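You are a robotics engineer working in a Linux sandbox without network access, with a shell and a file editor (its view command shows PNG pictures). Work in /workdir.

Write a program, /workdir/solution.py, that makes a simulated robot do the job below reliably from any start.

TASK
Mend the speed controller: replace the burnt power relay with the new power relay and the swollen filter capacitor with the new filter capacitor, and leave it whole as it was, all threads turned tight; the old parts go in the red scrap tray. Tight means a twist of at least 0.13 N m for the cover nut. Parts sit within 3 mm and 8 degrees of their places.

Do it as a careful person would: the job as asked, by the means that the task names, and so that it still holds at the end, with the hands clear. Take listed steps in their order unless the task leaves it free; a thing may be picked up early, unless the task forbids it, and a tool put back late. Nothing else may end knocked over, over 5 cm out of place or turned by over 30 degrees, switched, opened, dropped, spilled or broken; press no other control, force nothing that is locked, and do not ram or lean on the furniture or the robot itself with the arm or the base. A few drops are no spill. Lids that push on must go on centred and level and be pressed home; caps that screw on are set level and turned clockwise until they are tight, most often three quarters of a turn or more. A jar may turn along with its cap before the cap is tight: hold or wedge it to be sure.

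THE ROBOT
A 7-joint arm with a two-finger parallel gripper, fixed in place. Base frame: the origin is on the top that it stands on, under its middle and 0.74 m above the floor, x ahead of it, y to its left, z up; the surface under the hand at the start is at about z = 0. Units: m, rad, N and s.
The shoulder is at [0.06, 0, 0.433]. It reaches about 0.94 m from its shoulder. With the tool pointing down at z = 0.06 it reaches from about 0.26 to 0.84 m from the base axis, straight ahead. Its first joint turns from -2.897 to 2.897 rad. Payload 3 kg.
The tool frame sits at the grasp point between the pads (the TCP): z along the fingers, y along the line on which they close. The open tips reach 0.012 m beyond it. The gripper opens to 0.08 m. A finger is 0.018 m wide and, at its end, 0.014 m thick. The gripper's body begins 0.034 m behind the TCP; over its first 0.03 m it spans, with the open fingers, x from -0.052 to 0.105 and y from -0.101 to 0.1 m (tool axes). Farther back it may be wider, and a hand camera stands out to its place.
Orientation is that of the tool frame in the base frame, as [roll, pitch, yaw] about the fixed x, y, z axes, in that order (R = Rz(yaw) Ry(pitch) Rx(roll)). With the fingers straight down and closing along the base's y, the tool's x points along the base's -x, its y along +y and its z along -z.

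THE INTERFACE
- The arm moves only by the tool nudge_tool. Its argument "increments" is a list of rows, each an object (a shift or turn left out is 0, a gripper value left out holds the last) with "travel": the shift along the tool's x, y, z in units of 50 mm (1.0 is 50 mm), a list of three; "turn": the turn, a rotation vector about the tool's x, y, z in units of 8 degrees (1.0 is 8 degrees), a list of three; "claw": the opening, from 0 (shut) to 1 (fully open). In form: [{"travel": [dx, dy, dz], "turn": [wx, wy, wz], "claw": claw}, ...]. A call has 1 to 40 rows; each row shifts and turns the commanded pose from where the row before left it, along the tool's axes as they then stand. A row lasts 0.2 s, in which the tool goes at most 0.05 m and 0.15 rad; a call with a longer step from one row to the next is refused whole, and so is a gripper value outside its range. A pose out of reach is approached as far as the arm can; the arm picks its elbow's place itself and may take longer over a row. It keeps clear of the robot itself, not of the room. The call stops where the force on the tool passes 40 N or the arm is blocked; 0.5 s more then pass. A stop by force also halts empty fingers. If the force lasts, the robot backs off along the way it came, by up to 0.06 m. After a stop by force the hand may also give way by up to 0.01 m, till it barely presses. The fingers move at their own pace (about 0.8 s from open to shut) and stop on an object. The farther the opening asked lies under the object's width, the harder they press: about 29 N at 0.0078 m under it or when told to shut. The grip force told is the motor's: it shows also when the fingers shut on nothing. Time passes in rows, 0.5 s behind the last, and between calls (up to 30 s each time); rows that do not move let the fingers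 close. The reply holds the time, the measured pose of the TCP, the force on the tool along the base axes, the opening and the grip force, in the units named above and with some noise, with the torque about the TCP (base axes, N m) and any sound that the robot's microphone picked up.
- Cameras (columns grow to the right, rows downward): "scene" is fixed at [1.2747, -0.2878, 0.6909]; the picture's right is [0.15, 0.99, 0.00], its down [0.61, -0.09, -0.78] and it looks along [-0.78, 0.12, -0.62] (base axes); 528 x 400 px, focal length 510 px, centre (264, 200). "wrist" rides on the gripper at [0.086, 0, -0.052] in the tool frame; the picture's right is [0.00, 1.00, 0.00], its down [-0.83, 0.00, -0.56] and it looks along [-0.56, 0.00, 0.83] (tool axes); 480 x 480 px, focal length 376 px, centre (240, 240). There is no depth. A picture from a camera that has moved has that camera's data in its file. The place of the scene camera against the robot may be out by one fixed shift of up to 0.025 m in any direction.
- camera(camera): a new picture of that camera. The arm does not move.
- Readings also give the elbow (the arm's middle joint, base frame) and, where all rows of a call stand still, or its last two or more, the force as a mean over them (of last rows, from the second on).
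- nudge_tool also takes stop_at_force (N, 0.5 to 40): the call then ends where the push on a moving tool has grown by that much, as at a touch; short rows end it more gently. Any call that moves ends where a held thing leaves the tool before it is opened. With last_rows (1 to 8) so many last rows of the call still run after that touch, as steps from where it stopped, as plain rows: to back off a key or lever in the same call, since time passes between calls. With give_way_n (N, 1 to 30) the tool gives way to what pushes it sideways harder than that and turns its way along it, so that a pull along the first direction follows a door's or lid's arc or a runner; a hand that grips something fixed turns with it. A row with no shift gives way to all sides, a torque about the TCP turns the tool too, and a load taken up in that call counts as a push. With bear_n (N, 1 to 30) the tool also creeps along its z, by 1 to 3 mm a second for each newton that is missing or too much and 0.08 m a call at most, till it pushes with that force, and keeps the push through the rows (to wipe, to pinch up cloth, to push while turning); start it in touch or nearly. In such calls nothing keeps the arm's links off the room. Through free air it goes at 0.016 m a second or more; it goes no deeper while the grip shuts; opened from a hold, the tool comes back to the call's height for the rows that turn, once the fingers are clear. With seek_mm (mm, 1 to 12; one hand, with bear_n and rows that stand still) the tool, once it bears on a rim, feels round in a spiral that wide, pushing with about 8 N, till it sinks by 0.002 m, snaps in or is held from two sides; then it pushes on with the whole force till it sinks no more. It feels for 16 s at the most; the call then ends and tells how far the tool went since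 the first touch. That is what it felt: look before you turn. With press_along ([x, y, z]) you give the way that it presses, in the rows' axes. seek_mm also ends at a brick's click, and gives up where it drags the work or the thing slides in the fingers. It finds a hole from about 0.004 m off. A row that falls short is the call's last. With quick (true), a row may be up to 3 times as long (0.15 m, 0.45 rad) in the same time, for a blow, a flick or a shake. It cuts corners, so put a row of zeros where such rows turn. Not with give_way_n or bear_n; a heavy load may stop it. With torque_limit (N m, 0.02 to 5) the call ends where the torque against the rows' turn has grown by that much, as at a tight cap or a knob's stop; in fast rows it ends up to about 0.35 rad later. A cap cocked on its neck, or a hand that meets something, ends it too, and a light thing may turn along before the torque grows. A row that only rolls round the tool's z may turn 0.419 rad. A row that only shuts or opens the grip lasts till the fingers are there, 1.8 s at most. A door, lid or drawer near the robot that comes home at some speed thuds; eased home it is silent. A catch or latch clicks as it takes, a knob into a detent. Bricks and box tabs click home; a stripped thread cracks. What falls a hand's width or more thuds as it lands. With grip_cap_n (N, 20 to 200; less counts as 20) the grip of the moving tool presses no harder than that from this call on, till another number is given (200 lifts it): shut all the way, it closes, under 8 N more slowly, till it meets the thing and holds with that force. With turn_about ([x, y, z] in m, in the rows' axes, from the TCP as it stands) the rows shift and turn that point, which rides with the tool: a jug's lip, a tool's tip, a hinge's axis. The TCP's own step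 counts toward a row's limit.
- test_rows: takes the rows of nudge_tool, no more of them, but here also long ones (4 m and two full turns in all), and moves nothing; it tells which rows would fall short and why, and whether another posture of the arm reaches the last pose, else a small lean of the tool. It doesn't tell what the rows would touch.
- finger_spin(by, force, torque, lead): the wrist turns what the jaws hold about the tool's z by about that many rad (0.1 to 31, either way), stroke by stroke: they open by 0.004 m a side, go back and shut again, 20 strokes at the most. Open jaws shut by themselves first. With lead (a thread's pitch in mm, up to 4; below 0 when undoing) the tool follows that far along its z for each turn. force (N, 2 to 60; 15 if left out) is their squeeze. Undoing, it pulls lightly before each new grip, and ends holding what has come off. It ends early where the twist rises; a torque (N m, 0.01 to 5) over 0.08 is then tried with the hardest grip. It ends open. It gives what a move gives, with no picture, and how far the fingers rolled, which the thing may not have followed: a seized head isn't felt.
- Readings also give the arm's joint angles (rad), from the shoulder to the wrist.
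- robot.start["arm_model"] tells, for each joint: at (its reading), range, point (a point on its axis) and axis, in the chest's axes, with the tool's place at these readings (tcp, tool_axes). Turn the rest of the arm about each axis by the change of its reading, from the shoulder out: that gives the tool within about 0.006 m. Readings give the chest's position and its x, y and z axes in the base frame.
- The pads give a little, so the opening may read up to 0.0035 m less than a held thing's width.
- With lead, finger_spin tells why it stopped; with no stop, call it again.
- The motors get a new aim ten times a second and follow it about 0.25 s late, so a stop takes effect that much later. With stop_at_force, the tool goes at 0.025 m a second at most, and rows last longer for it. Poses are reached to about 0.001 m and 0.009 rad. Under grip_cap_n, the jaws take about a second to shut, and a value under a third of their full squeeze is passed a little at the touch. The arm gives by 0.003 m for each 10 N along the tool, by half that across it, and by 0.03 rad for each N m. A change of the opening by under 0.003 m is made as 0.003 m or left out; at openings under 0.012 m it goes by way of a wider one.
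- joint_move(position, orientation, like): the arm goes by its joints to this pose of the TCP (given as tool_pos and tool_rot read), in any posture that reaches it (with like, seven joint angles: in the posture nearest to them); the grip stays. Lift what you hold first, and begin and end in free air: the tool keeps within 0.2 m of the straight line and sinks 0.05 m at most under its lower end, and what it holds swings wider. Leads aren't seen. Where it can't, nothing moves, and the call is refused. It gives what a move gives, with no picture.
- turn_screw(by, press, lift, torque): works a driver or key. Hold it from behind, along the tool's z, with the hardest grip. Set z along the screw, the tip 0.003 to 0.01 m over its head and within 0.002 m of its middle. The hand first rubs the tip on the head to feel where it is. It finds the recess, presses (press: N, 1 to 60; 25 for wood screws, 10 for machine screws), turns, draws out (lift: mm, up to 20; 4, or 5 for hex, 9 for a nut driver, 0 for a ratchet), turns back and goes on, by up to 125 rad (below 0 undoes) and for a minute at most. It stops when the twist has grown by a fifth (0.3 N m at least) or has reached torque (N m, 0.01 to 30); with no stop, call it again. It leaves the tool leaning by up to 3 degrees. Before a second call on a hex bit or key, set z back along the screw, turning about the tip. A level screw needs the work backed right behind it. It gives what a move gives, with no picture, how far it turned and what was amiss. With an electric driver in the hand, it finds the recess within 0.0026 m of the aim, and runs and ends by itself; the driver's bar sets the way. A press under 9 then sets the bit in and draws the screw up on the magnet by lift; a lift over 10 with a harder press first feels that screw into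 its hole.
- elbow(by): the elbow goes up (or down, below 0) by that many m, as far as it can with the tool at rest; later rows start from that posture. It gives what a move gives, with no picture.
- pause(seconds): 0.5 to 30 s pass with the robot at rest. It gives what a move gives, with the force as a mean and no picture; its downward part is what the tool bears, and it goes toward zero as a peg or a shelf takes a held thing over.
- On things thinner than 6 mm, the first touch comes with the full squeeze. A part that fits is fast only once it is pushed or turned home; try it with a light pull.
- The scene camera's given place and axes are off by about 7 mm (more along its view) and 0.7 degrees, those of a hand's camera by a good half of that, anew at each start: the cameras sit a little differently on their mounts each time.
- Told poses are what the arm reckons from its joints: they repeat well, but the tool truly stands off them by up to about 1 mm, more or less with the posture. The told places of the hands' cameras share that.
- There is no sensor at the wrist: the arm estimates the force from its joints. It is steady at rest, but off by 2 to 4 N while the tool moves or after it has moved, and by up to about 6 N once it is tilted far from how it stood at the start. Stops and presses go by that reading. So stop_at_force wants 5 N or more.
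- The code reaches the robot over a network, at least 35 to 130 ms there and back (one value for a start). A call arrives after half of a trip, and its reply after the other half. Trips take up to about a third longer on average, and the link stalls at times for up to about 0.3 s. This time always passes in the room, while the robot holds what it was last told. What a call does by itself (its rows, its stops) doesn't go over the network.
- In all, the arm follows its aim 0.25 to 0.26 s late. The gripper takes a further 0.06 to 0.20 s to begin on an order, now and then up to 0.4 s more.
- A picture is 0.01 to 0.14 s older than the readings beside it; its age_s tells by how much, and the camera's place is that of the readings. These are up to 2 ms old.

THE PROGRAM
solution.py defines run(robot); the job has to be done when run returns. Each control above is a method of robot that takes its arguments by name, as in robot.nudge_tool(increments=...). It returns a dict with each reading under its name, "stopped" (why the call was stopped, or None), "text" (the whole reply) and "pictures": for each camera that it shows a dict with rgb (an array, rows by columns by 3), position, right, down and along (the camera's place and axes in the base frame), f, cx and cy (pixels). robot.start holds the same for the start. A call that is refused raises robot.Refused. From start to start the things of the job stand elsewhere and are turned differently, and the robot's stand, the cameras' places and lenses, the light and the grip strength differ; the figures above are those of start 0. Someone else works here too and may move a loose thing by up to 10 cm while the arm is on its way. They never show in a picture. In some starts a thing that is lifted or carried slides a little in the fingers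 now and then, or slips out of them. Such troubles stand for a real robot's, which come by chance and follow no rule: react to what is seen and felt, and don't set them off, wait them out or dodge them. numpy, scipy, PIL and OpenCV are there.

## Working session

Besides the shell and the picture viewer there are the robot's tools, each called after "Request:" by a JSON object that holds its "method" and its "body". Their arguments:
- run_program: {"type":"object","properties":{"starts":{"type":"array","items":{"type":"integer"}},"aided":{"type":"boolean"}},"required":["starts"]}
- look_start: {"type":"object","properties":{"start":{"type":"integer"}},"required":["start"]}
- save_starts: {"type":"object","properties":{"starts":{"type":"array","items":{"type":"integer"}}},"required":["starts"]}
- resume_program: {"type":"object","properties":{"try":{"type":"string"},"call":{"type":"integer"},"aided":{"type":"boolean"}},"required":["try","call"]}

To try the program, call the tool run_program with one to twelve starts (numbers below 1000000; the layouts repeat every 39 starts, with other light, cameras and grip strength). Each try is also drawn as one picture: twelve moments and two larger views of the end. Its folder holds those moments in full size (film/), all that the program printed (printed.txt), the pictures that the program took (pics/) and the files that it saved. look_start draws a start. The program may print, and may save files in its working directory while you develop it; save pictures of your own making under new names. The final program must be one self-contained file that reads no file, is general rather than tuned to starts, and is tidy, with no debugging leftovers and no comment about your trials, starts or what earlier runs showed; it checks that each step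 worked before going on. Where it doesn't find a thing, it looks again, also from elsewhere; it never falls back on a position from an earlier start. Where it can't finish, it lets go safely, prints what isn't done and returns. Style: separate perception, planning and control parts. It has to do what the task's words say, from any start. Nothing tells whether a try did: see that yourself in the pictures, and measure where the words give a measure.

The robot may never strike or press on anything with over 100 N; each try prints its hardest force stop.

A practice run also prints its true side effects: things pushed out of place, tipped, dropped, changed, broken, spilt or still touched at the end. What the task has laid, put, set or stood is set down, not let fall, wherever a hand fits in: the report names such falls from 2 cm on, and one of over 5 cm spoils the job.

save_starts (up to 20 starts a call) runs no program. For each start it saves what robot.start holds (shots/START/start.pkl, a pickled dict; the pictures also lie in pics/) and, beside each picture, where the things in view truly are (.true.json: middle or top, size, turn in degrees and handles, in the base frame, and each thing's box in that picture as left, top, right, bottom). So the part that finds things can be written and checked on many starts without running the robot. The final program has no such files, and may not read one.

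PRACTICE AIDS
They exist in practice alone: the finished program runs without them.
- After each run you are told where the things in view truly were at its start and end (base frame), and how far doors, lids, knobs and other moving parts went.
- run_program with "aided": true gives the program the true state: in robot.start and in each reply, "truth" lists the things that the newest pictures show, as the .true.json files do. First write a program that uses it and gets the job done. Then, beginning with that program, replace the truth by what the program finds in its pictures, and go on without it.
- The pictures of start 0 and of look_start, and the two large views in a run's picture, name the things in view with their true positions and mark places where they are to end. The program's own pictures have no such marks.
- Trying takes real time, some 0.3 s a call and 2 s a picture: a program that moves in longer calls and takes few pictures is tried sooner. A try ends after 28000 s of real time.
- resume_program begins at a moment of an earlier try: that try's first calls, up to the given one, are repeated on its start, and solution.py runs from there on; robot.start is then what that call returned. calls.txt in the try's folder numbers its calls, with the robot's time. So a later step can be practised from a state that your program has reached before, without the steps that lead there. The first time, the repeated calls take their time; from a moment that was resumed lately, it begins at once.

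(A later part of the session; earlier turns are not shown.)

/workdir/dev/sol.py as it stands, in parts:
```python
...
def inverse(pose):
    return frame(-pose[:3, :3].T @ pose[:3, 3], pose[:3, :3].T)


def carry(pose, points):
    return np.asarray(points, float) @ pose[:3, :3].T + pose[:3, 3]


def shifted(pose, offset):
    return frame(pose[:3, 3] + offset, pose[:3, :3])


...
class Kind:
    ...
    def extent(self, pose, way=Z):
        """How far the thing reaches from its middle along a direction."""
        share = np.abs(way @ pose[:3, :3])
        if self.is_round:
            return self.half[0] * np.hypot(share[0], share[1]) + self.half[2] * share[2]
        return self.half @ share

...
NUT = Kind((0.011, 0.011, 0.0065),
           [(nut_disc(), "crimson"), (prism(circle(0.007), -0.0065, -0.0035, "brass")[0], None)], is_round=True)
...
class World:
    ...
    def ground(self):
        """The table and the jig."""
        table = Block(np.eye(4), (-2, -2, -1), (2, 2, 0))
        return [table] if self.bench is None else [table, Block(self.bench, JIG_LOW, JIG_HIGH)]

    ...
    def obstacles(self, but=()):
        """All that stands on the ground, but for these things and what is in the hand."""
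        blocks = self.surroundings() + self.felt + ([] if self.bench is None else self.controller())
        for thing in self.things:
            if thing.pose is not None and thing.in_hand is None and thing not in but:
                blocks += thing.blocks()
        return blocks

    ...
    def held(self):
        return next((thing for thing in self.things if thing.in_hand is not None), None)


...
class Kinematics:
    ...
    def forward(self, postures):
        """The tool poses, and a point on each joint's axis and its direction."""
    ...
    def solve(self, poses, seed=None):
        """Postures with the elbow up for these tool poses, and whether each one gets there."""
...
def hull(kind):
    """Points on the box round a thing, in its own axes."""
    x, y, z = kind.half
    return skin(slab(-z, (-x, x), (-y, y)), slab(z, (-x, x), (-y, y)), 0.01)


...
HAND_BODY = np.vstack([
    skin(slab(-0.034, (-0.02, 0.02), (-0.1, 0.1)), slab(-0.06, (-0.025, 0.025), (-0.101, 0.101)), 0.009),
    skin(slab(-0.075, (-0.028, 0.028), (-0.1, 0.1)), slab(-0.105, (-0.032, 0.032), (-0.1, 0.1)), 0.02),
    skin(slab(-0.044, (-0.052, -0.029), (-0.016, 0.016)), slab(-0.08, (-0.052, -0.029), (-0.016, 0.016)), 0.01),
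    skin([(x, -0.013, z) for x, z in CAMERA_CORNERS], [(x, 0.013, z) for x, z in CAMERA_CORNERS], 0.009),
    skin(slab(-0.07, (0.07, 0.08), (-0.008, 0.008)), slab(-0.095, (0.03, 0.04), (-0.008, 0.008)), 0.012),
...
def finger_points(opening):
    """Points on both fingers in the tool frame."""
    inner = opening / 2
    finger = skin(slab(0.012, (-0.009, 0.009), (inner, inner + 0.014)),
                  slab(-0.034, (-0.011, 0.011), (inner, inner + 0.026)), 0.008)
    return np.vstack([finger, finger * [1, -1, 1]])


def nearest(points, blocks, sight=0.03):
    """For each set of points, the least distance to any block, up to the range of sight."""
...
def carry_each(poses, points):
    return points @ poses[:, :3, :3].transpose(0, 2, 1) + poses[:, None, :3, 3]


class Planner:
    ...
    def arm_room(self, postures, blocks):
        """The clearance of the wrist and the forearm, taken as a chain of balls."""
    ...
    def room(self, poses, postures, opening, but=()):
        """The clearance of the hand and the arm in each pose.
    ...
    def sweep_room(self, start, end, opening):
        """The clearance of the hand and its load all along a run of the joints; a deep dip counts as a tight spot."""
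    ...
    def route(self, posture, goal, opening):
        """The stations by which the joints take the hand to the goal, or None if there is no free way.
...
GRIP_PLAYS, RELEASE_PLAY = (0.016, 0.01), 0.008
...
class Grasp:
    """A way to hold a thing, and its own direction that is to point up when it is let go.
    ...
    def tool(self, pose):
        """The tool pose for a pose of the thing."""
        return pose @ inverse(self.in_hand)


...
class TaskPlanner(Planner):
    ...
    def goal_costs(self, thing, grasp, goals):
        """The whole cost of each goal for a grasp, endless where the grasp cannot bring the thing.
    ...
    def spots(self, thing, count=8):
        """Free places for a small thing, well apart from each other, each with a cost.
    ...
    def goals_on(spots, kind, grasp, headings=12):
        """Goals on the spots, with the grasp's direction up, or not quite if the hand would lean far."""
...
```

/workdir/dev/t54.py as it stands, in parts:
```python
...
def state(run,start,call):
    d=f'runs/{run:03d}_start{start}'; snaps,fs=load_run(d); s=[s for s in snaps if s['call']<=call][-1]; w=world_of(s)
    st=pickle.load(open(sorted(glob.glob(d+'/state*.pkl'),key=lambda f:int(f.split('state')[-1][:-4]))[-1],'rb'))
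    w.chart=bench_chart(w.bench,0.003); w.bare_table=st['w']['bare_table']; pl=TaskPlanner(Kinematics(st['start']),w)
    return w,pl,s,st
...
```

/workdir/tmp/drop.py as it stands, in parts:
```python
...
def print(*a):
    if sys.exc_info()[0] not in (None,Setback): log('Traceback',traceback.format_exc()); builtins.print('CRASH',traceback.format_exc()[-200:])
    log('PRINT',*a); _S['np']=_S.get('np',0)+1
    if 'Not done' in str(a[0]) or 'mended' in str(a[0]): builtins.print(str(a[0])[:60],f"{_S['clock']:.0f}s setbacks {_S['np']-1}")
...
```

```bash
cd /workdir && cat src/10_things.py | sed -n 130,330p; cat src/30_kin.py
```

```text
RELAY = relay_kind()
CAPACITOR = capacitor_kind("silver")
SWOLLEN_CAPACITOR = capacitor_kind("brown")
NUT = Kind((0.011, 0.011, 0.0065),
           [(nut_disc(), "crimson"), (prism(circle(0.007), -0.0065, -0.0035, "brass")[0], None)], is_round=True)
TRAY = Kind((0.063, 0.048, 0.011), [prism(oblong(0.063, 0.048), -0.011, 0.011, "red")])
SHELL_MARKS = [
    prism(oblong(0.08, 0.052, 0.002), -COVER_HALF_HEIGHT, COVER_HALF_HEIGHT, "slate", sides="vague"),
    prism(oblong(FAN_HALF, FAN_HALF, 0.002), COVER_HALF_HEIGHT, COVER_HALF_HEIGHT + 0.0125, "not slate",
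          sides="vague")]
COVER = Kind((0.08, 0.052, COVER_HALF_HEIGHT), SHELL_MARKS + [
    prism(circle(0.0035), COVER_HALF_HEIGHT - 0.0001, COVER_HALF_HEIGHT, "not slate", (x, 0))
    for x in (STUD_X, -STUD_X)])
CLOSED_COVER = Kind(COVER.half, SHELL_MARKS + [
    (nut_disc(x, NUT_SEAT - COVER_SEAT), "crimson") for x in (STUD_X, -STUD_X)])

# The fixtures have their origin on the board's top, or at the stud's tip.
BOARD = Kind((0.072, 0.044, 0), [prism(oblong(0.072, 0.044, 0.002), -0.0001, 0, "green")])
RELAY_SOCKET = Kind((0.016, 0.012, 0), [prism(oblong(0.016, 0.012), 0, SOCKET_TOP - BOARD_TOP, "not green")])
CAPACITOR_SOCKET = Kind((0.0135, 0.0135, 0), [prism(circle(0.0135), 0, SOCKET_TOP - BOARD_TOP, "not green")],
                        is_round=True)
STUD = Kind((0.0025, 0.0025, 0), [(Solid(
    [(-0.007, circle(0.0025)), (-0.004, circle(0.0025)), (-0.0007, circle(0.0025)), (0, circle(0.0018))],
    ["vague", "vague"] + ["not slate"] * 3), "not slate")], is_round=True)


class Thing:
    """One thing on the bench: its pose (None while it is lost), or how it lies in the hand."""

    def __init__(self, name, kind, fitted=False):
        self.name, self.kind, self.fitted = name, kind, fitted
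        self.pose = self.in_hand = None
        self.last_axes = np.eye(3)
        self.has_fallen = False

    def lose(self):
        self.last_axes, self.pose, self.in_hand, self.fitted = self.pose[:3, :3], None, None, False

    def find(self, pose):
        """Note a new sighting. The cover looks the same from both ends, so it counts as turned least."""
        if pose is not None:
            before = self.last_axes if self.pose is None else self.pose[:3, :3]
            reverse = self.kind is COVER and pose[:3, 0] @ before[:, 0] < 0
            self.pose = pose @ level((0, 0, 0), np.pi * reverse)

    @property
    def place(self):
        return self.pose[:3, 3]

    @property
    def upright(self):
        return self.pose[2, 2] > 0.9

    def blocks(self):
        pose, half, colour = self.pose, self.kind.half, self.kind.colour
        x, y, z = half
        if self.kind is COVER:
            return [Block(pose, -half, half, colour),
                    Block(pose, (-FAN_HALF, -FAN_HALF, z), (FAN_HALF, FAN_HALF, z + FAN_HEIGHT))]
        if self.kind is TRAY:
            # In their own shade, the walls have the hue of a nut.
            walls = [Block(side, low, half, NUT.colour) for side in (pose, pose @ level((0, 0, 0), np.pi))
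                     for low in ((x - TRAY_WALL, -y, -z), (-x, y - TRAY_WALL, -z))]
            return walls + [Block(pose, -half, (x, y, TRAY_WALL - z), colour)]
        return [Block(pose, -half, half, colour)]


class World:
    """What is known of the bench."""

    def __init__(self):
        self.bench = None
        self.leaflet = None
        self.chart, self.bare_table = None, None
        self.felt = []  # blocks round places where the hand has met something since the last survey
        self.cover = Thing("cover", COVER, fitted=True)
        self.nuts = [Thing(name, NUT, fitted=True) for name in ("first nut", "second nut")]
        self.old_relay = Thing("burnt relay", RELAY, fitted=True)
        self.old_capacitor = Thing("swollen capacitor", SWOLLEN_CAPACITOR, fitted=True)
        self.new_relay = Thing("new relay", RELAY)
        self.new_capacitor = Thing("new capacitor", CAPACITOR)
        self.tray = Thing("scrap tray", TRAY)
        self.things = [self.cover, self.tray, *self.nuts, self.new_relay, self.new_capacitor,
                       self.old_relay, self.old_capacitor]
        self.old_one = {self.new_relay: self.old_relay, self.new_capacitor: self.old_capacitor}

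    def set_bench(self, bench):
        """Place the controller, and with it all that is fitted to it."""
        for thing in self.things:
            if thing.fitted and thing.pose is not None:
                thing.pose = bench @ inverse(self.bench) @ thing.pose
        self.bench = bench

    def assume_closed(self, bench):
        """Place the controller as it is before the repair."""
        self.bench = bench
        self.cover.pose = bench @ frame((0, 0, COVER_SEAT))
        for nut, x in zip(self.nuts, (STUD_X, -STUD_X)):
            nut.pose = bench @ frame((x, 0, NUT_SEAT))
        for part, place in ((self.old_relay, RELAY_PLACE), (self.old_capacitor, CAPACITOR_PLACE)):
            part.pose = bench @ frame((*place, BOARD_TOP + part.kind.half[2]))

    def ground(self):
        """The table and the jig."""
        table = Block(np.eye(4), (-2, -2, -1), (2, 2, 0))
        return [table] if self.bench is None else [table, Block(self.bench, JIG_LOW, JIG_HIGH)]

    def ground_height(self, points):
        local = carry(inverse(self.bench), points)[..., :2]
        return JIG_TOP * ((local > JIG_LOW[:2]) & (local < JIG_HIGH[:2])).all(axis=-1)

    def floor_under(self, point, thing):
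        """The height of what the thing would lie on at that place."""
        def over(pose, half):
            return pose is not None and (np.abs(carry(inverse(pose), point)) < half)[:2].all()

        if thing.kind not in (COVER, TRAY):
            if self.cover.in_hand is None and over(self.cover.pose, COVER.half):
                return self.cover.pose[2, 3] + COVER_HALF_HEIGHT
            if over(self.tray.pose, TRAY.half):
                return self.tray.pose[2, 3] - TRAY.half[2] + TRAY_WALL
            if over(self.bench, BOARD.half):
                return BOARD_TOP
        return float(self.ground_height(point))

    def floors_near(self, point, thing):
        """The heights on which the thing may lie at about that place; by the jig's edge there are two."""
        floor = self.floor_under(point, thing)
        around = self.ground_height(point + np.c_[circle(0.012, 4), np.zeros(4)])
        return sorted({floor, *around}) if floor <= JIG_TOP else [floor]

    def floor_of(self, pose, thing):
        """Of those heights, the one that is nearest to the thing's underside at that pose."""
        underside = pose[2, 3] - thing.kind.extent(pose)
        return min(self.floors_near(pose[:3, 3], thing), key=lambda floor: abs(floor - underside))

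    def may_be_covered(self, thing):
        """Whether the loose cover may have come to lie over a thing."""
        cover = self.cover
        if thing is cover or cover not in self.loose():
            return False
        return cover.pose is None or cover.blocks()[0].distance(thing.place + 0.01 * Z) < 0.012

    def on_controller(self, thing):
        return (np.abs(carry(inverse(self.bench), thing.place)) < COVER.half + 0.012)[:2].all()

    def on_stud(self, nut):
        x, y, z = carry(inverse(self.bench), nut.place)
        return nut.upright and np.hypot(abs(x) - STUD_X, y) < 0.005 and z > NUT_SEAT - 0.004

    def free_stud(self):
        """The tip of a stud that has no nut on it."""
        tips = [self.bench @ frame((x, 0, STUD_TOP)) for x in (STUD_X, -STUD_X)]
        return next(tip for tip in tips if not any(nut.fitted and gap(nut.pose, tip)[0] < 0.02 for nut in self.nuts))

    def in_tray(self, pose):
        if pose is None or self.tray.pose is None:
            return False
        return (np.abs(carry(inverse(self.tray.pose), pose[:3, 3])) < TRAY.half + [-0.01, -0.01, 0.005]).all()

    def controller(self):
        """The controller without its cover, its nuts and the parts that plug in."""
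        pieces = [((-0.083, -0.055, 0), (0.083, 0.055, 0.02)), ((-0.078, -0.05, 0), (0.078, 0.05, BOARD_TOP)),
                  ((-0.053, 0.019, 0), (0.003, 0.041, 0.058)), ((0.017, 0.015, 0), (0.043, 0.041, 0.056), "orange")]
        for (x, y), half, top in ((RELAY_PLACE, RELAY_SOCKET.half, SOCKET_TOP), ((STUD_X, 0), (0.005, 0.005), STUD_TOP),
                                  (CAPACITOR_PLACE, CAPACITOR_SOCKET.half, SOCKET_TOP),
                                  ((-STUD_X, 0), (0.005, 0.005), STUD_TOP)):
            pieces.append(((x - half[0], y - half[1], 0), (x + half[0], y + half[1], top)))
        return [Block(self.bench, *piece) for piece in pieces]

    def surroundings(self):
        """The robot's own stand with its blue top, the leaflet and the clutter at the back of the bench."""
        blocks = [Block(np.eye(4), (-0.21, -0.13, 0), (0.16, 0.26, 0.1)),
                  Block(np.eye(4), (-0.12, -0.08, 0), (0.14, 0.08, 0.42)),
                  Block(np.eye(4), (-0.19, 0.15, 0), (-0.08, 0.26, 0.9))]
        if self.bench is None:
            return blocks + [Block(np.eye(4), (0.2, -1, 0), (1.2, 1, 0.27))]
        blocks += [Block(self.bench, (-0.5, 0.19, 0), (0.48, 0.5, 0.06)),
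                   Block(self.bench, (0.49, -0.3, -0.01), (0.58, 0.36, -0.002), "blue")]
        if self.leaflet is None:
            unsure = self.bench @ frame((0, 0.09, 0), turn(-LEAFLET_LEAN * X))
            return blocks + [Block(unsure, (-0.33, 0, 0), (0.33, 0.2, LEAFLET_LENGTH), "any")]
        side = LEAFLET_WIDTH / 2 + 0.04
        return blocks + [Block(self.leaflet, (-side, -0.004, 0), (side, 0.15, LEAFLET_LENGTH + 0.005), "any")]

    def obstacles(self, but=()):
        """All that stands on the ground, but for these things and what is in the hand."""
        blocks = self.surroundings() + self.felt + ([] if self.bench is None else self.controller())
        for thing in self.things:
            if thing.pose is not None and thing.in_hand is None and thing not in but:
                blocks += thing.blocks()
        return blocks

    def loose(self):
        return [thing for thing in self.things if not thing.fitted and thing.in_hand is None]

    def held(self):
        return next((thing for thing in self.things if thing.in_hand is not None), None)


# ------------------------------------------------------------------------------------------------
# Planning
# ------------------------------------------------------------------------------------------------

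class Kinematics:
    """The arm's joints, for many postures at once."""

    LIMIT_MARGIN = 0.08
    STRAIGHTEST_ELBOW, STRETCHED_ELBOW = 0.5, 0.72

    def __init__(self, start):
        model = start["arm_model"]
        chest = frame(start["chest position"], np.array(start["chest axes"]).T)
        self.rest = np.array(model["at"])
        self.low, self.high = np.array(model["range"]).T + np.array([[1], [-1]]) * self.LIMIT_MARGIN
        self.low[3] = self.STRAIGHTEST_ELBOW
        self.points = carry(chest, model["point"])
        self.axes = unit(np.array(model["axis"]) @ chest[:3, :3].T)
        self.tool = chest @ frame(model["tcp"], turn(turn_vector(np.array(model["tool_axes"]).T)))
        self.cross = np.array([np.cross(np.eye(3), axis) for axis in self.axes])

    def forward(self, postures):
        """The tool poses, and a point on each joint's axis and its direction."""
        count = len(postures)
        change = (postures - self.rest)[:, :, None, None]
        turns = np.eye(3) + np.sin(change) * self.cross + (1 - np.cos(change)) * (self.cross @ self.cross)
        rotation, offset = np.tile(np.eye(3), (count, 1, 1)), np.zeros((count, 3))
        points, axes = np.zeros((2, count, 7, 3))
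        for joint in range(7):
            points[:, joint] = rotation @ self.points[joint] + offset
            axes[:, joint] = rotation @ self.axes[joint]
            rotation = rotation @ turns[:, joint]
            offset = points[:, joint] - rotation @ self.points[joint]
        poses = np.tile(np.eye(4), (count, 1, 1))
        poses[:, :3, :3] = rotation @ self.tool[:3, :3]
        poses[:, :3, 3] = rotation @ self.tool[:3, 3] + offset
        return poses, points, axes

    def solve(self, poses, seed=None):
        """Postures with the elbow up for these tool poses, and whether each one gets there."""
        poses = np.asarray(poses)
        postures = self._guess(poses) if seed is None else np.broadcast_to(seed, (len(poses), 7))
        for sweep in range(36):
            postures = np.clip(postures, self.low, self.high)
            reached, points, axes = self.forward(postures)
            twist = Rotation.from_matrix(poses[:, :3, :3] @ reached[:, :3, :3].transpose(0, 2, 1))
            error = np.hstack([poses[:, :3, 3] - reached[:, :3, 3], 0.3 * twist.as_rotvec()])
            lever = np.cross(axes, reached[:, None, :3, 3] - points)
            transposed = np.concatenate([lever, 0.3 * axes], axis=2)
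            jacobian = transposed.transpose(0, 2, 1)
            wish = np.maximum(0, self.low + 0.25 - postures) - np.maximum(0, postures - self.high + 0.25)
            wish[:, 3] = 0
            wish[:, 2] -= 0.4 * postures[:, 2]
            wish *= sweep < 26
            left = error[:, :, None] - jacobian @ wish[:, :, None]
            step = wish + (transposed @ np.linalg.solve(jacobian @ transposed + 1e-4 * np.eye(6), left))[..., 0]
            postures = postures + step / np.maximum(1, np.abs(step).max(axis=1, keepdims=True) / 0.4)
        postures = np.clip(postures, self.low, self.high)
        return postures, (np.linalg.norm(error, axis=1) < 4e-4) & (np.abs(postures[:, 2]) < 0.8)

    def _guess(self, poses):
        bearing = np.arctan2(poses[:, 1, 3], poses[:, 0, 3] - self.points[0, 0])
        heading = np.arctan2(-poses[:, 0, 1], poses[:, 1, 1])
        middle = (self.low[6] + self.high[6]) / 2
        postures = np.tile([0, 0.7, 0, 1.8, 0, 0.7, 0], (len(poses), 1))
        postures[:, 0] = bearing
        postures[:, 6] = (bearing - heading - middle + np.pi) % (2 * np.pi) - np.pi + middle
        return postures

    def strain(self, postures):
        """How awkward the postures are: 0 well inside all limits, about 1 at one or with the wrist straight."""
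        bend = postures[:, 3] - self.STRETCHED_ELBOW
        room = np.c_[np.minimum(postures - self.low, self.high - postures), np.abs(postures[:, 5]), bend]
        return (np.maximum(0, 1 - room / 0.35) ** 2).sum(axis=1) + 0.3 * np.abs(postures[:, 2]) - 50 * bend.clip(max=0)


def skin(near, far, spacing):
    """Points on the walls and ends of a prism between two four-cornered faces."""
    near, far = np.array(near, float), np.array(far, float)
    counts = [2 + int(np.linalg.norm(edge) / spacing) for edge in
              (near[1] - near[0], near[3] - near[0], far[0] - near[0])]
    a, b, c = (part.reshape(-1, 1) for part in np.meshgrid(*(np.linspace(0, 1, n) for n in counts)))
    ends = [(1 - b) * ((1 - a) * face[0] + a * face[1]) + b * ((1 - a) * face[3] + a * face[2])
            for face in (near, far)]
    return ((1 - c) * ends[0] + c * ends[1])[((a % 1 == 0) | (b % 1 == 0) | (c % 1 == 0))[:, 0]]


def slab(z, x_range, y_range):
    (x0, x1), (y0, y1) = x_range, y_range
    return [(x0, y0, z), (x1, y0, z), (x1, y1, z), (x0, y1, z)]


def hull(kind):
    """Points on the box round a thing, in its own axes."""
    x, y, z = kind.half
    return skin(slab(-z, (-x, x), (-y, y)), slab(z, (-x, x), (-y, y)), 0.01)


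CAMERA_CORNERS = [(0.094, -0.049), (0.106, -0.067), (0.087, -0.081), (0.074, -0.062)]
HAND_BODY = np.vstack([
    skin(slab(-0.034, (-0.02, 0.02), (-0.1, 0.1)), slab(-0.06, (-0.025, 0.025), (-0.101, 0.101)), 0.009),
    skin(slab(-0.075, (-0.028, 0.028), (-0.1, 0.1)), slab(-0.105, (-0.032, 0.032), (-0.1, 0.1)), 0.02),
    skin(slab(-0.044, (-0.052, -0.029), (-0.016, 0.016)), slab(-0.08, (-0.052, -0.029), (-0.016, 0.016)), 0.01),
    skin([(x, -0.013, z) for x, z in CAMERA_CORNERS], [(x, 0.013, z) for x, z in CAMERA_CORNERS], 0.009),
    skin(slab(-0.07, (0.07, 0.08), (-0.008, 0.008)), slab(-0.095, (0.03, 0.04), (-0.008, 0.008)), 0.012),
    skin(slab(-0.12, (-0.04, 0.04), (-0.09, 0.04)), slab(-0.17, (-0.04, 0.04), (-0.09, 0.04)), 0.025),
])


def finger_points(opening):
    """Points on both fingers in the tool frame."""
    inner = opening / 2
    finger = skin(slab(0.012, (-0.009, 0.009), (inner, inner + 0.014)),
                  slab(-0.034, (-0.011, 0.011), (inner, inner + 0.026)), 0.008)
    return np.vstack([finger, finger * [1, -1, 1]])


def nearest(points, blocks, sight=0.03):
    """For each set of points, the least distance to any block, up to the range of sight."""
    least = np.full(points.shape[:-1], sight)
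    for block in blocks:
        low = points[..., 2] < block.top + sight
        least[low] = np.minimum(least[low], block.distance(points[low]))
    return least.min(axis=-1)


def carry_each(poses, points):
    return points @ poses[:, :3, :3].transpose(0, 2, 1) + poses[:, None, :3, 3]
```

```bash
cd /workdir && cat > dev/t60.py <<'EOF'
from t54 import *
w,pl,s,st=state(44,142,87)
nut=w.nuts[0]
sp=pl.spots(nut)
g=Grasp(nut.in_hand,0.022,Z)
print(nut.in_hand)
goals=pl.goals_on(sp,NUT,g)
c=pl.goal_costs(nut,g,goals); print(np.sort(c)[:24].round(2))
for i in np.argsort(c)[:20]:
    above=shifted(g.tool(goals[i][0]),0.035*Z)
    r=pl.route(s['q'],above,g.span)
    print(goals[i][0][:3,3].round(3), round(c[i],2), None if r is None else len(r))
print(s['q'], s['tool'])
print(pl.sweep_room(s['q'],s['q'],0.022))
load=w.held()
pts=carry(load.in_hand,hull(load.kind)); pose=pl.kinematics.forward(s['q'][None])[0]
print(nearest(carry_each(pose,pts),w.ground()+w.obstacles()))
print(pl.room(pose,s['q'][None],0.022))
print(w.leaflet)
EOF
OMP_NUM_THREADS=1 PYTHONPATH=dev python3 dev/t60.py
```

```text
Traceback (most recent call last):
  File "/workdir/dev/t60.py", line 1, in <module>
    from t54 import *
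  File "/workdir/dev/t54.py", line 1, in <module>
    from t52 import *
  File "/workdir/dev/t52.py", line 1, in <module>
    from t50 import *
  File "/workdir/dev/t50.py", line 2, in <module>
    from sol import *
  File "/workdir/dev/sol.py", line 10, in <module>
    import cv2
ModuleNotFoundError: No module named 'cv2'
```

```bash
cd /workdir && OMP_NUM_THREADS=1 python3 dev/t60.py
```

```text
[[-0.514  0.858 -0.003  0.   ]
 [ 0.858  0.514 -0.002  0.   ]
 [ 0.    -0.003 -1.     0.008]
 [ 0.     0.     0.     1.   ]]
[inf inf inf inf inf inf inf inf inf inf inf inf inf inf inf inf inf inf inf inf inf inf inf inf]
[0.286 0.617 0.014] inf 3
[0.286 0.617 0.014] inf 2
[0.286 0.617 0.014] inf 2
[0.286 0.617 0.014] inf 2
[0.286 0.617 0.014] inf 2
[0.286 0.617 0.014] inf 2
[0.286 0.617 0.014] inf 2
[0.286 0.617 0.014] inf 2
[0.286 0.617 0.014] inf 2
[0.286 0.617 0.014] inf 2
[0.286 0.617 0.014] inf 2
[0.286 0.617 0.014] inf 3
[0.321 0.653 0.014] inf 3
[0.321 0.653 0.014] inf 2
[0.321 0.653 0.014] inf 2
[0.321 0.653 0.014] inf 2
[0.321 0.653 0.014] inf 2
[0.321 0.653 0.014] inf 2
[0.321 0.653 0.014] inf 2
[0.321 0.653 0.014] inf 2
[ 0.393  0.789  0.677  2.018 -0.84   0.639 -1.26 ] [[ 0.971 -0.241 -0.002  0.326]
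 [-0.241 -0.971  0.001  0.515]
 [-0.002 -0.    -1.     0.128]
 [ 0.     0.     0.     1.   ]]
[0.03 0.03 0.03 0.03 0.03 0.03]
[0.03]
[0.03]
[[-0.716  0.624  0.313  0.473]
 [-0.698 -0.64  -0.32   0.46 ]
 [ 0.    -0.448  0.894  0.   ]
 [ 0.     0.     0.     1.   ]]
```

```bash
cd /workdir && cat >> dev/t60.py <<'EOF'
print('----')
poses=[p for p,_ in goals]; tools=np.array([g.tool(p) for p in poses]); q,good=pl.kinematics.solve(tools); print(good.sum(),len(good))
opening=g.span+RELEASE_PLAY
floors=np.array([p[2,3]-NUT.extent(p) for p in poses])
short=np.clip(floors+0.0015-carry_each(tools,finger_points(opening))[...,2].min(axis=1),0,0.007); print(short[:12])
tools[:,2,3]+=short
ground,blocks=w.ground(),w.obstacles([nut]); fingers=carry_each(tools,finger_points(opening))
np.set_printoptions(precision=3,suppress=True,linewidth=200)
print(nearest(carry_each(tools,HAND_BODY),ground+blocks).reshape(8,12))
print(nearest(fingers,blocks).reshape(8,12))
print(nearest(fingers,ground).reshape(8,12))
print(pl.arm_room(q,ground+blocks).reshape(8,12))
print(good.reshape(8,12)*1)
print(carry(inverse(w.bench),np.array([p for p,_ in sp])))
EOF
OMP_NUM_THREADS=1 python3 dev/t60.py | sed -n '/----/,$p'
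```

```text
----
35 96
[0. 0. 0. 0. 0. 0. 0. 0. 0. 0. 0. 0.]
[[-0.007 -0.007 -0.019 -0.02  -0.02  -0.02  -0.005 -0.007 -0.019 -0.02  -0.02  -0.02 ]
 [-0.007 -0.007 -0.02  -0.02  -0.02  -0.012 -0.007 -0.006 -0.02  -0.02  -0.02  -0.012]
 [-0.008 -0.012  0.003 -0.001 -0.004  0.012 -0.008 -0.012  0.003  0.03   0.03   0.03 ]
 [ 0.03  -0.002 -0.01   0.022  0.009 -0.005  0.03  -0.001 -0.01   0.021  0.03   0.03 ]
 [ 0.017  0.017  0.028  0.019  0.019  0.03   0.017  0.017  0.028  0.03   0.03   0.03 ]
 [ 0.03   0.022  0.03   0.03   0.022  0.03   0.03   0.022  0.03   0.03   0.03   0.03 ]
 [-0.003 -0.002 -0.02  -0.02   0.001 -0.005 -0.006 -0.001 -0.02  -0.02   0.    -0.001]
 [ 0.03   0.029  0.03   0.027  0.027  0.03   0.03   0.029  0.03   0.027  0.027  0.03 ]]
[[0.027 0.026 0.011 0.005 0.006 0.012 0.027 0.027 0.011 0.006 0.006 0.011]
 [0.027 0.026 0.011 0.005 0.006 0.012 0.027 0.027 0.011 0.006 0.006 0.011]
 [0.03  0.03  0.03  0.03  0.03  0.03  0.03  0.03  0.03  0.03  0.03  0.03 ]
 [0.03  0.03  0.03  0.03  0.03  0.03  0.03  0.03  0.03  0.03  0.03  0.03 ]
 [0.03  0.03  0.03  0.03  0.03  0.03  0.03  0.03  0.03  0.03  0.03  0.03 ]
 [0.03  0.03  0.03  0.03  0.03  0.03  0.03  0.03  0.03  0.03  0.03  0.03 ]
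 [0.03  0.026 0.011 0.008 0.012 0.028 0.03  0.027 0.011 0.008 0.012 0.028]
 [0.03  0.03  0.03  0.03  0.03  0.03  0.03  0.03  0.03  0.03  0.03  0.03 ]]
[[0.002 0.002 0.002 0.002 0.002 0.002 0.002 0.002 0.002 0.002 0.002 0.002]
 [0.002 0.002 0.002 0.002 0.002 0.002 0.002 0.002 0.002 0.002 0.002 0.002]
 [0.002 0.002 0.002 0.002 0.002 0.002 0.002 0.002 0.002 0.002 0.002 0.002]
 [0.002 0.002 0.002 0.002 0.002 0.002 0.002 0.002 0.002 0.002 0.002 0.002]
 [0.002 0.002 0.002 0.002 0.002 0.002 0.002 0.002 0.002 0.002 0.002 0.002]
 [0.002 0.002 0.002 0.002 0.002 0.002 0.002 0.002 0.002 0.002 0.002 0.002]
 [0.002 0.002 0.002 0.002 0.002 0.002 0.002 0.002 0.002 0.002 0.002 0.002]
 [0.002 0.002 0.002 0.002 0.002 0.002 0.002 0.002 0.002 0.002 0.002 0.002]]
[[ 0.03   0.03   0.03   0.03   0.03   0.03   0.03   0.03   0.03   0.03   0.03   0.03 ]
 [ 0.03   0.03   0.03   0.03   0.03   0.03   0.03   0.03   0.03   0.03   0.03   0.03 ]
 [ 0.013  0.013  0.013  0.013  0.014  0.014  0.014  0.013  0.013  0.013  0.013  0.014]
 [ 0.016  0.017  0.017  0.017  0.017  0.017  0.017  0.017  0.017  0.017  0.017  0.017]
 [ 0.004  0.004  0.004  0.004  0.004  0.004  0.004  0.004  0.004  0.003  0.003  0.002]
 [-0.013 -0.014 -0.014 -0.013 -0.013 -0.013 -0.013 -0.013 -0.014 -0.014 -0.014 -0.014]
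 [ 0.03   0.03   0.03   0.03   0.03   0.03   0.03   0.03   0.03   0.03   0.03   0.03 ]
 [-0.007 -0.006 -0.006 -0.005 -0.005 -0.005 -0.005 -0.006 -0.006 -0.007 -0.007 -0.004]]
[[1 1 1 1 1 1 1 1 1 1 1 1]
 [1 1 1 1 1 1 1 1 1 1 1 1]
 [0 0 0 0 0 0 0 0 0 0 0 0]
 [0 0 0 0 0 0 0 0 0 0 0 0]
 [0 0 0 0 0 0 0 0 0 0 0 0]
 [0 0 0 0 0 0 0 0 0 0 0 0]
 [0 1 1 1 1 1 1 1 1 1 1 1]
 [0 0 0 0 0 0 0 0 0 0 0 0]]
[[ 0.02  -0.1    0.008]
 [-0.03  -0.1    0.008]
 [-0.17  -0.04   0.008]
 [-0.15  -0.1    0.008]
 [-0.2    0.     0.008]
 [-0.2   -0.08   0.008]
 [-0.09  -0.1    0.008]
 [-0.23   0.04   0.008]]
```

```bash
cd /workdir && ls runs/044_start142 | head; diff <(cat tmp/src_candidate_1/34_grasp.py) src/34_grasp.py | head -150
```

```text
calls.txt
film
film.png
log.txt
pics
printed.txt
snaps.pkl
solution.py
state0.pkl
state155.pkl
17a18,22
> def tips_on(point, axes):
>     """The tool pose with the lowest edge of the shut finger tips at that point."""
>     return frame(point - axes @ (np.clip(-0.2 * axes[2, 0], -0.007, 0.007), 0, 0.012), axes)
> 
> 
55a61,62
>     if awkward and kind is RELAY:
>         sides += (0.01, -0.01)
152a160
>         height_now = self.kinematics.forward(posture[None])[0][0, 2, 3]
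158,162c166,167
<             try:
<                 top = max(pose[2, 3] for pose, _ in self.route(posture, above, grasp.span))
<             except Setback:
<                 continue
<             cost = costs[index] + 20 * max(0.0, top - max(above[2, 3], 0.1))
---
>             top = max((pose[2, 3] for pose, _ in self.route(posture, above, grasp.span) or ()), default=np.inf)
>             cost = costs[index] + 20 * max(0.0, top - max(above[2, 3], 0.1, height_now))
182,184c187
<         x, y, z = thing.kind.half
<         points = carry(thing.pose, skin(slab(-z, (-x, x), (-y, y)), slab(z, (-x, x), (-y, y)), 0.01))
<         return nearest(points, self.world.obstacles([thing])) > 0.008
---
>         return nearest(carry(thing.pose, hull(thing.kind)), self.world.obstacles([thing])) > 0.008
206a210,214
>     def remoteness(self, places):
>         """How far the places lie outside of the ring in which the arm works with ease."""
>         reach = np.hypot(places[:, 0] - self.kinematics.points[1, 0], places[:, 1])
>         return np.maximum(0, np.abs(reach - 0.54) - 0.14)
> 
208c216
<         """Places on a grid over the bench, with a cost for the way there and for an awkward reach."""
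---
>         """Places on a grid over the bench, with a cost for the way there, its hazards and an awkward reach."""
210,212c218,221
<         reach = np.hypot(places[:, 0] - self.kinematics.points[1, 0], places[:, 1])
<         cost = 3 * np.linalg.norm(places - thing.place, axis=1) + 15 * np.maximum(0, np.abs(reach - 0.54) - 0.14)
<         return places[reach < 0.86], cost[reach < 0.86]
---
>         places = places[self.remoteness(places) < 0.18]
>         hazards = [self.hazard(thing, way) for way in np.linspace(thing.place, places, 10)]
>         way = np.linalg.norm(places - thing.place, axis=1) * (3 + 10 * np.mean(hazards, axis=0))
>         return places, way + 3 * hazards[-1] + 15 * self.remoteness(places)
217,218c226
<         The table's edge is shunned, room is left for the cover while it is still to come off,
<         and a red nut is rather not carried over the red tray.
---
>         Room is left for the cover while it is still to come off.
221,223c229,230
<         places, cost = self.bench_places(thing, 0.02)
<         footprints, outlines, verges = (places[:, None] + np.c_[circle(radius, 12), np.zeros(12)]
<                                         for radius in (0.018, 0.025, 0.075))
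---
>         places, cost = self.bench_places(thing, 0.01)
>         footprints, outlines = (places[:, None] + np.c_[circle(radius, 12), np.zeros(12)] for radius in (0.018, 0.025))
226,227d232
<         brink = (world.ground_height(verges) == 0) & (world.chart.read(world.bare_table, verges) < 0.5)
<         cost += 2 * brink.mean(axis=1)
229,232c234,236
<             cost += 6 * (nearest(footprints + 0.015 * Z, self.cover_berth()) < 0.025)
<         if thing.kind is NUT and world.tray.pose is not None:
<             ways = np.linspace(places, thing.place, 20, axis=1) * [1, 1, 0]
<             cost += 2.5 * (nearest(ways + world.tray.place[2] * Z, world.tray.blocks()) < 0.02)
---
>             berth, way = self.cover_berth()
>             cost += 6 * (nearest(footprints + 0.015 * Z, berth) < 0.025)
>             cost += 3 * (nearest(footprints + 0.015 * Z, way) < 0)
270c274
<         """A list with the room that the cover would take if it were set aside now."""
---
>         """Blocks for the room that the cover would take if it were set aside now, and for the ground on its way."""
275,276c279,283
<             return []
<         return [Block(goals[np.argmin(self.goal_costs(cover, grasp, goals))][0], -COVER.half, COVER.half)]
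---
>             return [], []
>         goal = goals[np.argmin(self.goal_costs(cover, grasp, goals))][0]
>         way = goal[:3, 3] - cover.place
>         lane = level(cover.place * [1, 1, 0], np.arctan2(way[1], way[0]))
>         return [Block(goal, -COVER.half, COVER.half)], [Block(lane, (0, -0.07, 0), (np.linalg.norm(way), 0.07, 0.05))]
319c326
<             good = np.isfinite(cost) & (postures[:, 3] > self.kinematics.low[3] + 0.05)
---
>             good = np.isfinite(cost) & (postures[:, 3] > self.kinematics.STRETCHED_ELBOW + 0.05)
```

```bash
cd /workdir && cat dev/drawsim.py; cat dev/ed.py; sed -n 1,125p src/00_head.py
```

```text
# draw the loaded routes of a planned job in the bench frame; arg: module, out, starts
import sys,importlib; sys.path.insert(0,'/workdir/dev')
import plansim; from plansim import *
def P(w,p):
    l=carry(inverse(w.bench),p); return np.int32(np.stack([(l[...,0]+0.3)*640,(0.16-l[...,1])*640],-1))
def draw(s):
    w,pl=setup(s%39,np.random.default_rng(s)); im=np.full((250,520,3),255,np.uint8); out=[]; t0=time.time(); per=[]; slow=[0]
    def box(pose,h,c,t=1): cv2.polylines(im,[P(w,carry(pose,np.array([[1,1,0],[1,-1,0],[-1,-1,0],[-1,1,0]])*h))],True,c,t)
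    box(w.bench@frame((0,-0.01,0)),np.array([0.3,0.12,0]),(170,170,170)); box(w.bench@frame((0,0.1,0)),np.array([0.48,0.31,0]),(0,150,0)); box(w.bench,COVER.half,(0,0,0)); box(w.tray.pose,TRAY.half,(0,0,200))
    col={'cover':(160,80,0),'nut':(0,0,255),'relay':(0,150,255),'capacitor':(255,0,200)}
    for t in (w.new_relay,w.new_capacitor): cv2.circle(im,tuple(P(w,t.place).tolist()),8,col[t.name.split()[-1]],-1)
    def carry_to(thing,g,G,h0,h1):
        a=shifted(g.tool(thing.pose),h0*Z); q=pl.kinematics.solve([a])[0][0]; thing.in_hand=g.in_hand; thing.fitted=False; t1=time.time()
        goal=pl.goal_from(q,thing,g,G,h1); r=pl.route(q,shifted(g.tool(goal),h1*Z),g.width); slow[0]=max(slow[0],time.time()-t1)
        qs=[q]+[x for _,x in r]; run=np.vstack([pl.sweep(x,y) for x,y in zip(qs,qs[1:])]); pts=(pl.kinematics.forward(run)[0]@g.in_hand)[:,:3,3]
        c=col[thing.name.split()[-1]]; cv2.polylines(im,[P(w,pts)],False,c,2 if thing.kind is COVER else 1)
        out.append(f"{thing.name.split()[-1][:3]}{len(r)}/{pts[:,2].max()*100:.0f}")
        thing.in_hand=None; thing.pose=thing.kind.resting(goal,goal[2,3]-thing.kind.extent(goal))
        box(thing.pose,COVER.half,c) if thing.kind is COVER else cv2.circle(im,tuple(P(w,thing.place).tolist()),7,c,1)
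    class M(Mechanic):
        def __init__(s): s.planner,s.world=pl,w
        def transfer(s,thing,grasps,goals_for):
            g=pl.choose(thing,grasps,goals_for)
            if not g: out.append('x'); return False
            G=goals_for(g); seat=len(G) in (1,18)
            carry_to(thing,g,G,0.071 if thing.kind is COVER and thing.fitted else 0.035,(0.075 if thing.kind is COVER else 0.06) if seat else 0.035); return True
    m=M(); S=[]
    try:
        for n in w.nuts:
            k=pl.strokes(n,n.place); S.append(k); g=Grasp(inverse(k.pose(n.place,k.high))@n.pose,0.022,Z,0); n.in_hand=g.in_hand; n.fitted=False
            carry_to(n,g,m.parking(n)(g),0.038,0.035)
        m.bring(w.cover,m.parking(w.cover))
        for old,new,place in ((w.old_relay,w.new_relay,RELAY_PLACE),(w.old_capacitor,w.new_capacitor,CAPACITOR_PLACE)):
            sp=pl.tray_spots(old); m.bring(old,lambda g:pl.goals_on(sp,old.kind,g))
            pose=w.bench@frame((*place,BOARD_TOP+new.kind.half[2])); G=[(pose@level((0,0,0),y*DEG),0) for y in (range(0,360,20) if new.kind.is_round else [0])]
            for i in range(6):
                if new.upright and m.transfer(new,grasps_on(new.kind,new.pose,SMALL_TILTS),lambda g:G): new.fitted=True; break
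                m.lay_better(new,lambda g:G,SMALL_TILTS)
            else: raise Setback('never')
        seat=w.bench@frame((0,0,COVER_SEAT))
        if not m.transfer(w.cover,grasps_on(COVER,w.cover.pose,SMALL_TILTS),lambda g:[(seat,0)]): raise Setback('cover')
        for n,k in zip(w.nuts,S):
            if FLIP: n.pose=NUT.resting(n.pose@frame(rotation=turn(np.pi*X)),n.place[2]-0.0065)
            w.cover.pose=seat; w.cover.fitted=True; w.old_relay.fitted=False; tip=carry(w.bench,((STUD_X if n is w.nuts[0] else -STUD_X),0,NUT_ON_TIP))
            seats=lambda g:[(level(tip,k.high-np.arctan2(-g.in_hand[1,0],g.in_hand[1,1])),0)]
            for i in range(6):
                if n.upright and m.transfer(n,grasps_on(NUT,n.pose,[k.tilt/DEG]),seats): n.fitted=True; break
                m.lay_better(n,seats,[k.tilt/DEG])
            else: raise Setback('nut')
    except Setback as e: out.append(f'FAIL {e}')
    cv2.putText(im,str(s),(4,16),0,0.6,(0,0,0),2)
    return im,f'{s} '+' '.join(out)+f' {time.time()-t0:.0f}s slow{slow[0]:.0f}'
if __name__=='__main__':
    from multiprocessing import Pool
    ims=[]
    with Pool(2) as p:
        for im,r in p.imap(draw,map(int,sys.argv[2:])): ims.append(im); print(r,flush=True)
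    ims+=[ims[0]*0]*(-len(ims)%3); cv2.imwrite(sys.argv[1],np.vstack([np.hstack(ims[i:i+3]) for i in range(0,len(ims),3)]))
def sub(p,a,b,n=1):
    p='/workdir/'+p; s=open(p).read(); assert a in s,(p,a); open(p,'w').write(s.replace(a,b) if n==0 else s.replace(a,b,n))
def between(p,a,b,new):
    p='/workdir/'+p; s=open(p).read(); i=s.index(a); j=s.index(b,i) if b else len(s); open(p,'w').write(s[:i]+new+s[j:])
"""Mend the speed controller: open it, swap the relay and the capacitor, close it again.

The file has five parts: geometry, the models of the things, perception, planning and control,
followed by the job itself. Poses are 4 x 4 matrices in the base frame unless said otherwise.
The bench frame lies on the table under the middle of the controller, with x along the
controller towards the scrap tray's end of the jig and y towards the leaflet.
"""
import itertools

import cv2
import numpy as np
from scipy.optimize import least_squares
from scipy.spatial.transform import Rotation


class Setback(Exception):
    """A step did not work out; it may be tried again."""


# ------------------------------------------------------------------------------------------------
# Geometry
# ------------------------------------------------------------------------------------------------

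X, Y, Z = np.eye(3)
DEG = np.pi / 180


def frame(position=(0, 0, 0), rotation=np.eye(3)):
    pose = np.eye(4)
    pose[:3, :3], pose[:3, 3] = rotation, position
    return pose


def turn(vector):
    """The rotation matrix of a rotation vector."""
    return Rotation.from_rotvec(vector).as_matrix()


def turn_vector(rotation):
    return Rotation.from_matrix(rotation).as_rotvec()


def level(position, yaw=0.0):
    """An upright pose."""
    return frame(position, turn(yaw * Z))


def yaw_of(pose):
    return np.arctan2(pose[1, 0], pose[0, 0])


def inverse(pose):
    return frame(-pose[:3, :3].T @ pose[:3, 3], pose[:3, :3].T)


def carry(pose, points):
    return np.asarray(points, float) @ pose[:3, :3].T + pose[:3, 3]


def shifted(pose, offset):
    return frame(pose[:3, 3] + offset, pose[:3, :3])


def nudged(pose, step):
    """The pose shifted by step[:3] and turned about its own origin by step[3:]."""
    return frame(pose[:3, 3] + step[:3], turn(step[3:]) @ pose[:3, :3])


def gap(pose, other):
    """The distance and the angle between two poses."""
    return (np.linalg.norm(pose[:3, 3] - other[:3, 3]),
            np.linalg.norm(turn_vector(pose[:3, :3].T @ other[:3, :3])))


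def unit(vector):
    return vector / np.linalg.norm(vector, axis=-1, keepdims=True)


def least_turn(start, end):
    """The smallest rotation that takes one unit vector to another."""
    axis = np.cross(start, end)
    sine = np.linalg.norm(axis)
    return turn(axis / max(sine, 1e-12) * np.arctan2(sine, start @ end))


def hand_axes(heading, tilt=0.0):
    """Tool axes with the fingers down. The camera looks along the heading; a tilt lifts it."""
    return turn(heading * Z) @ np.diag([-1.0, 1.0, -1.0]) @ turn(tilt * Y)


class Block:
    """A box in space, given by its corners in the axes of a pose."""

    def __init__(self, pose, low, high, colour=None):
        low, high = np.array(low, float), np.array(high, float)
        self.pose = pose @ frame((low + high) / 2)
        self.half = (high - low) / 2
        self.colour = colour
        self.top = self.pose[2, 3] + np.abs(self.pose[2, :3]) @ self.half

    def distance(self, points):
        """How far the points lie outside of the box (below 0 inside)."""
        beyond = np.abs((points - self.pose[:3, 3]) @ self.pose[:3, :3]) - self.half
        outside = np.sqrt((np.maximum(beyond, 0) ** 2).sum(axis=-1))
        return outside + np.minimum(beyond.max(axis=-1), 0)

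    def edge_points(self):
        corners = np.array(list(itertools.product((-1, 1), repeat=3))) * self.half
        ends = [(a, b) for a, b in itertools.combinations(corners, 2) if (a != b).sum() == 1]
        return carry(self.pose, np.vstack([np.linspace(a, b, 8) for a, b in ends]))

    def may_hide(self, eye, point):
        """False if one face of the box has both the eye and the point on its outer side."""
        eye, point = carry(inverse(self.pose), [eye, point])
        return not ((np.minimum(eye, point) > self.half) | (np.maximum(eye, point) < -self.half)).any()

    def hides(self, eye, points):
        """Whether the box stands between the eye and each point."""
        start = (eye - self.pose[:3, 3]) @ self.pose[:3, :3]
        way = (points - eye) @ self.pose[:3, :3] + 1e-12
        near, far = (-self.half - start) / way, (self.half - start) / way
        enter, leave = np.minimum(near, far).max(axis=-1), np.maximum(near, far).min(axis=-1)
        return (enter < leave) & (enter < 1) & (leave > 0)
```

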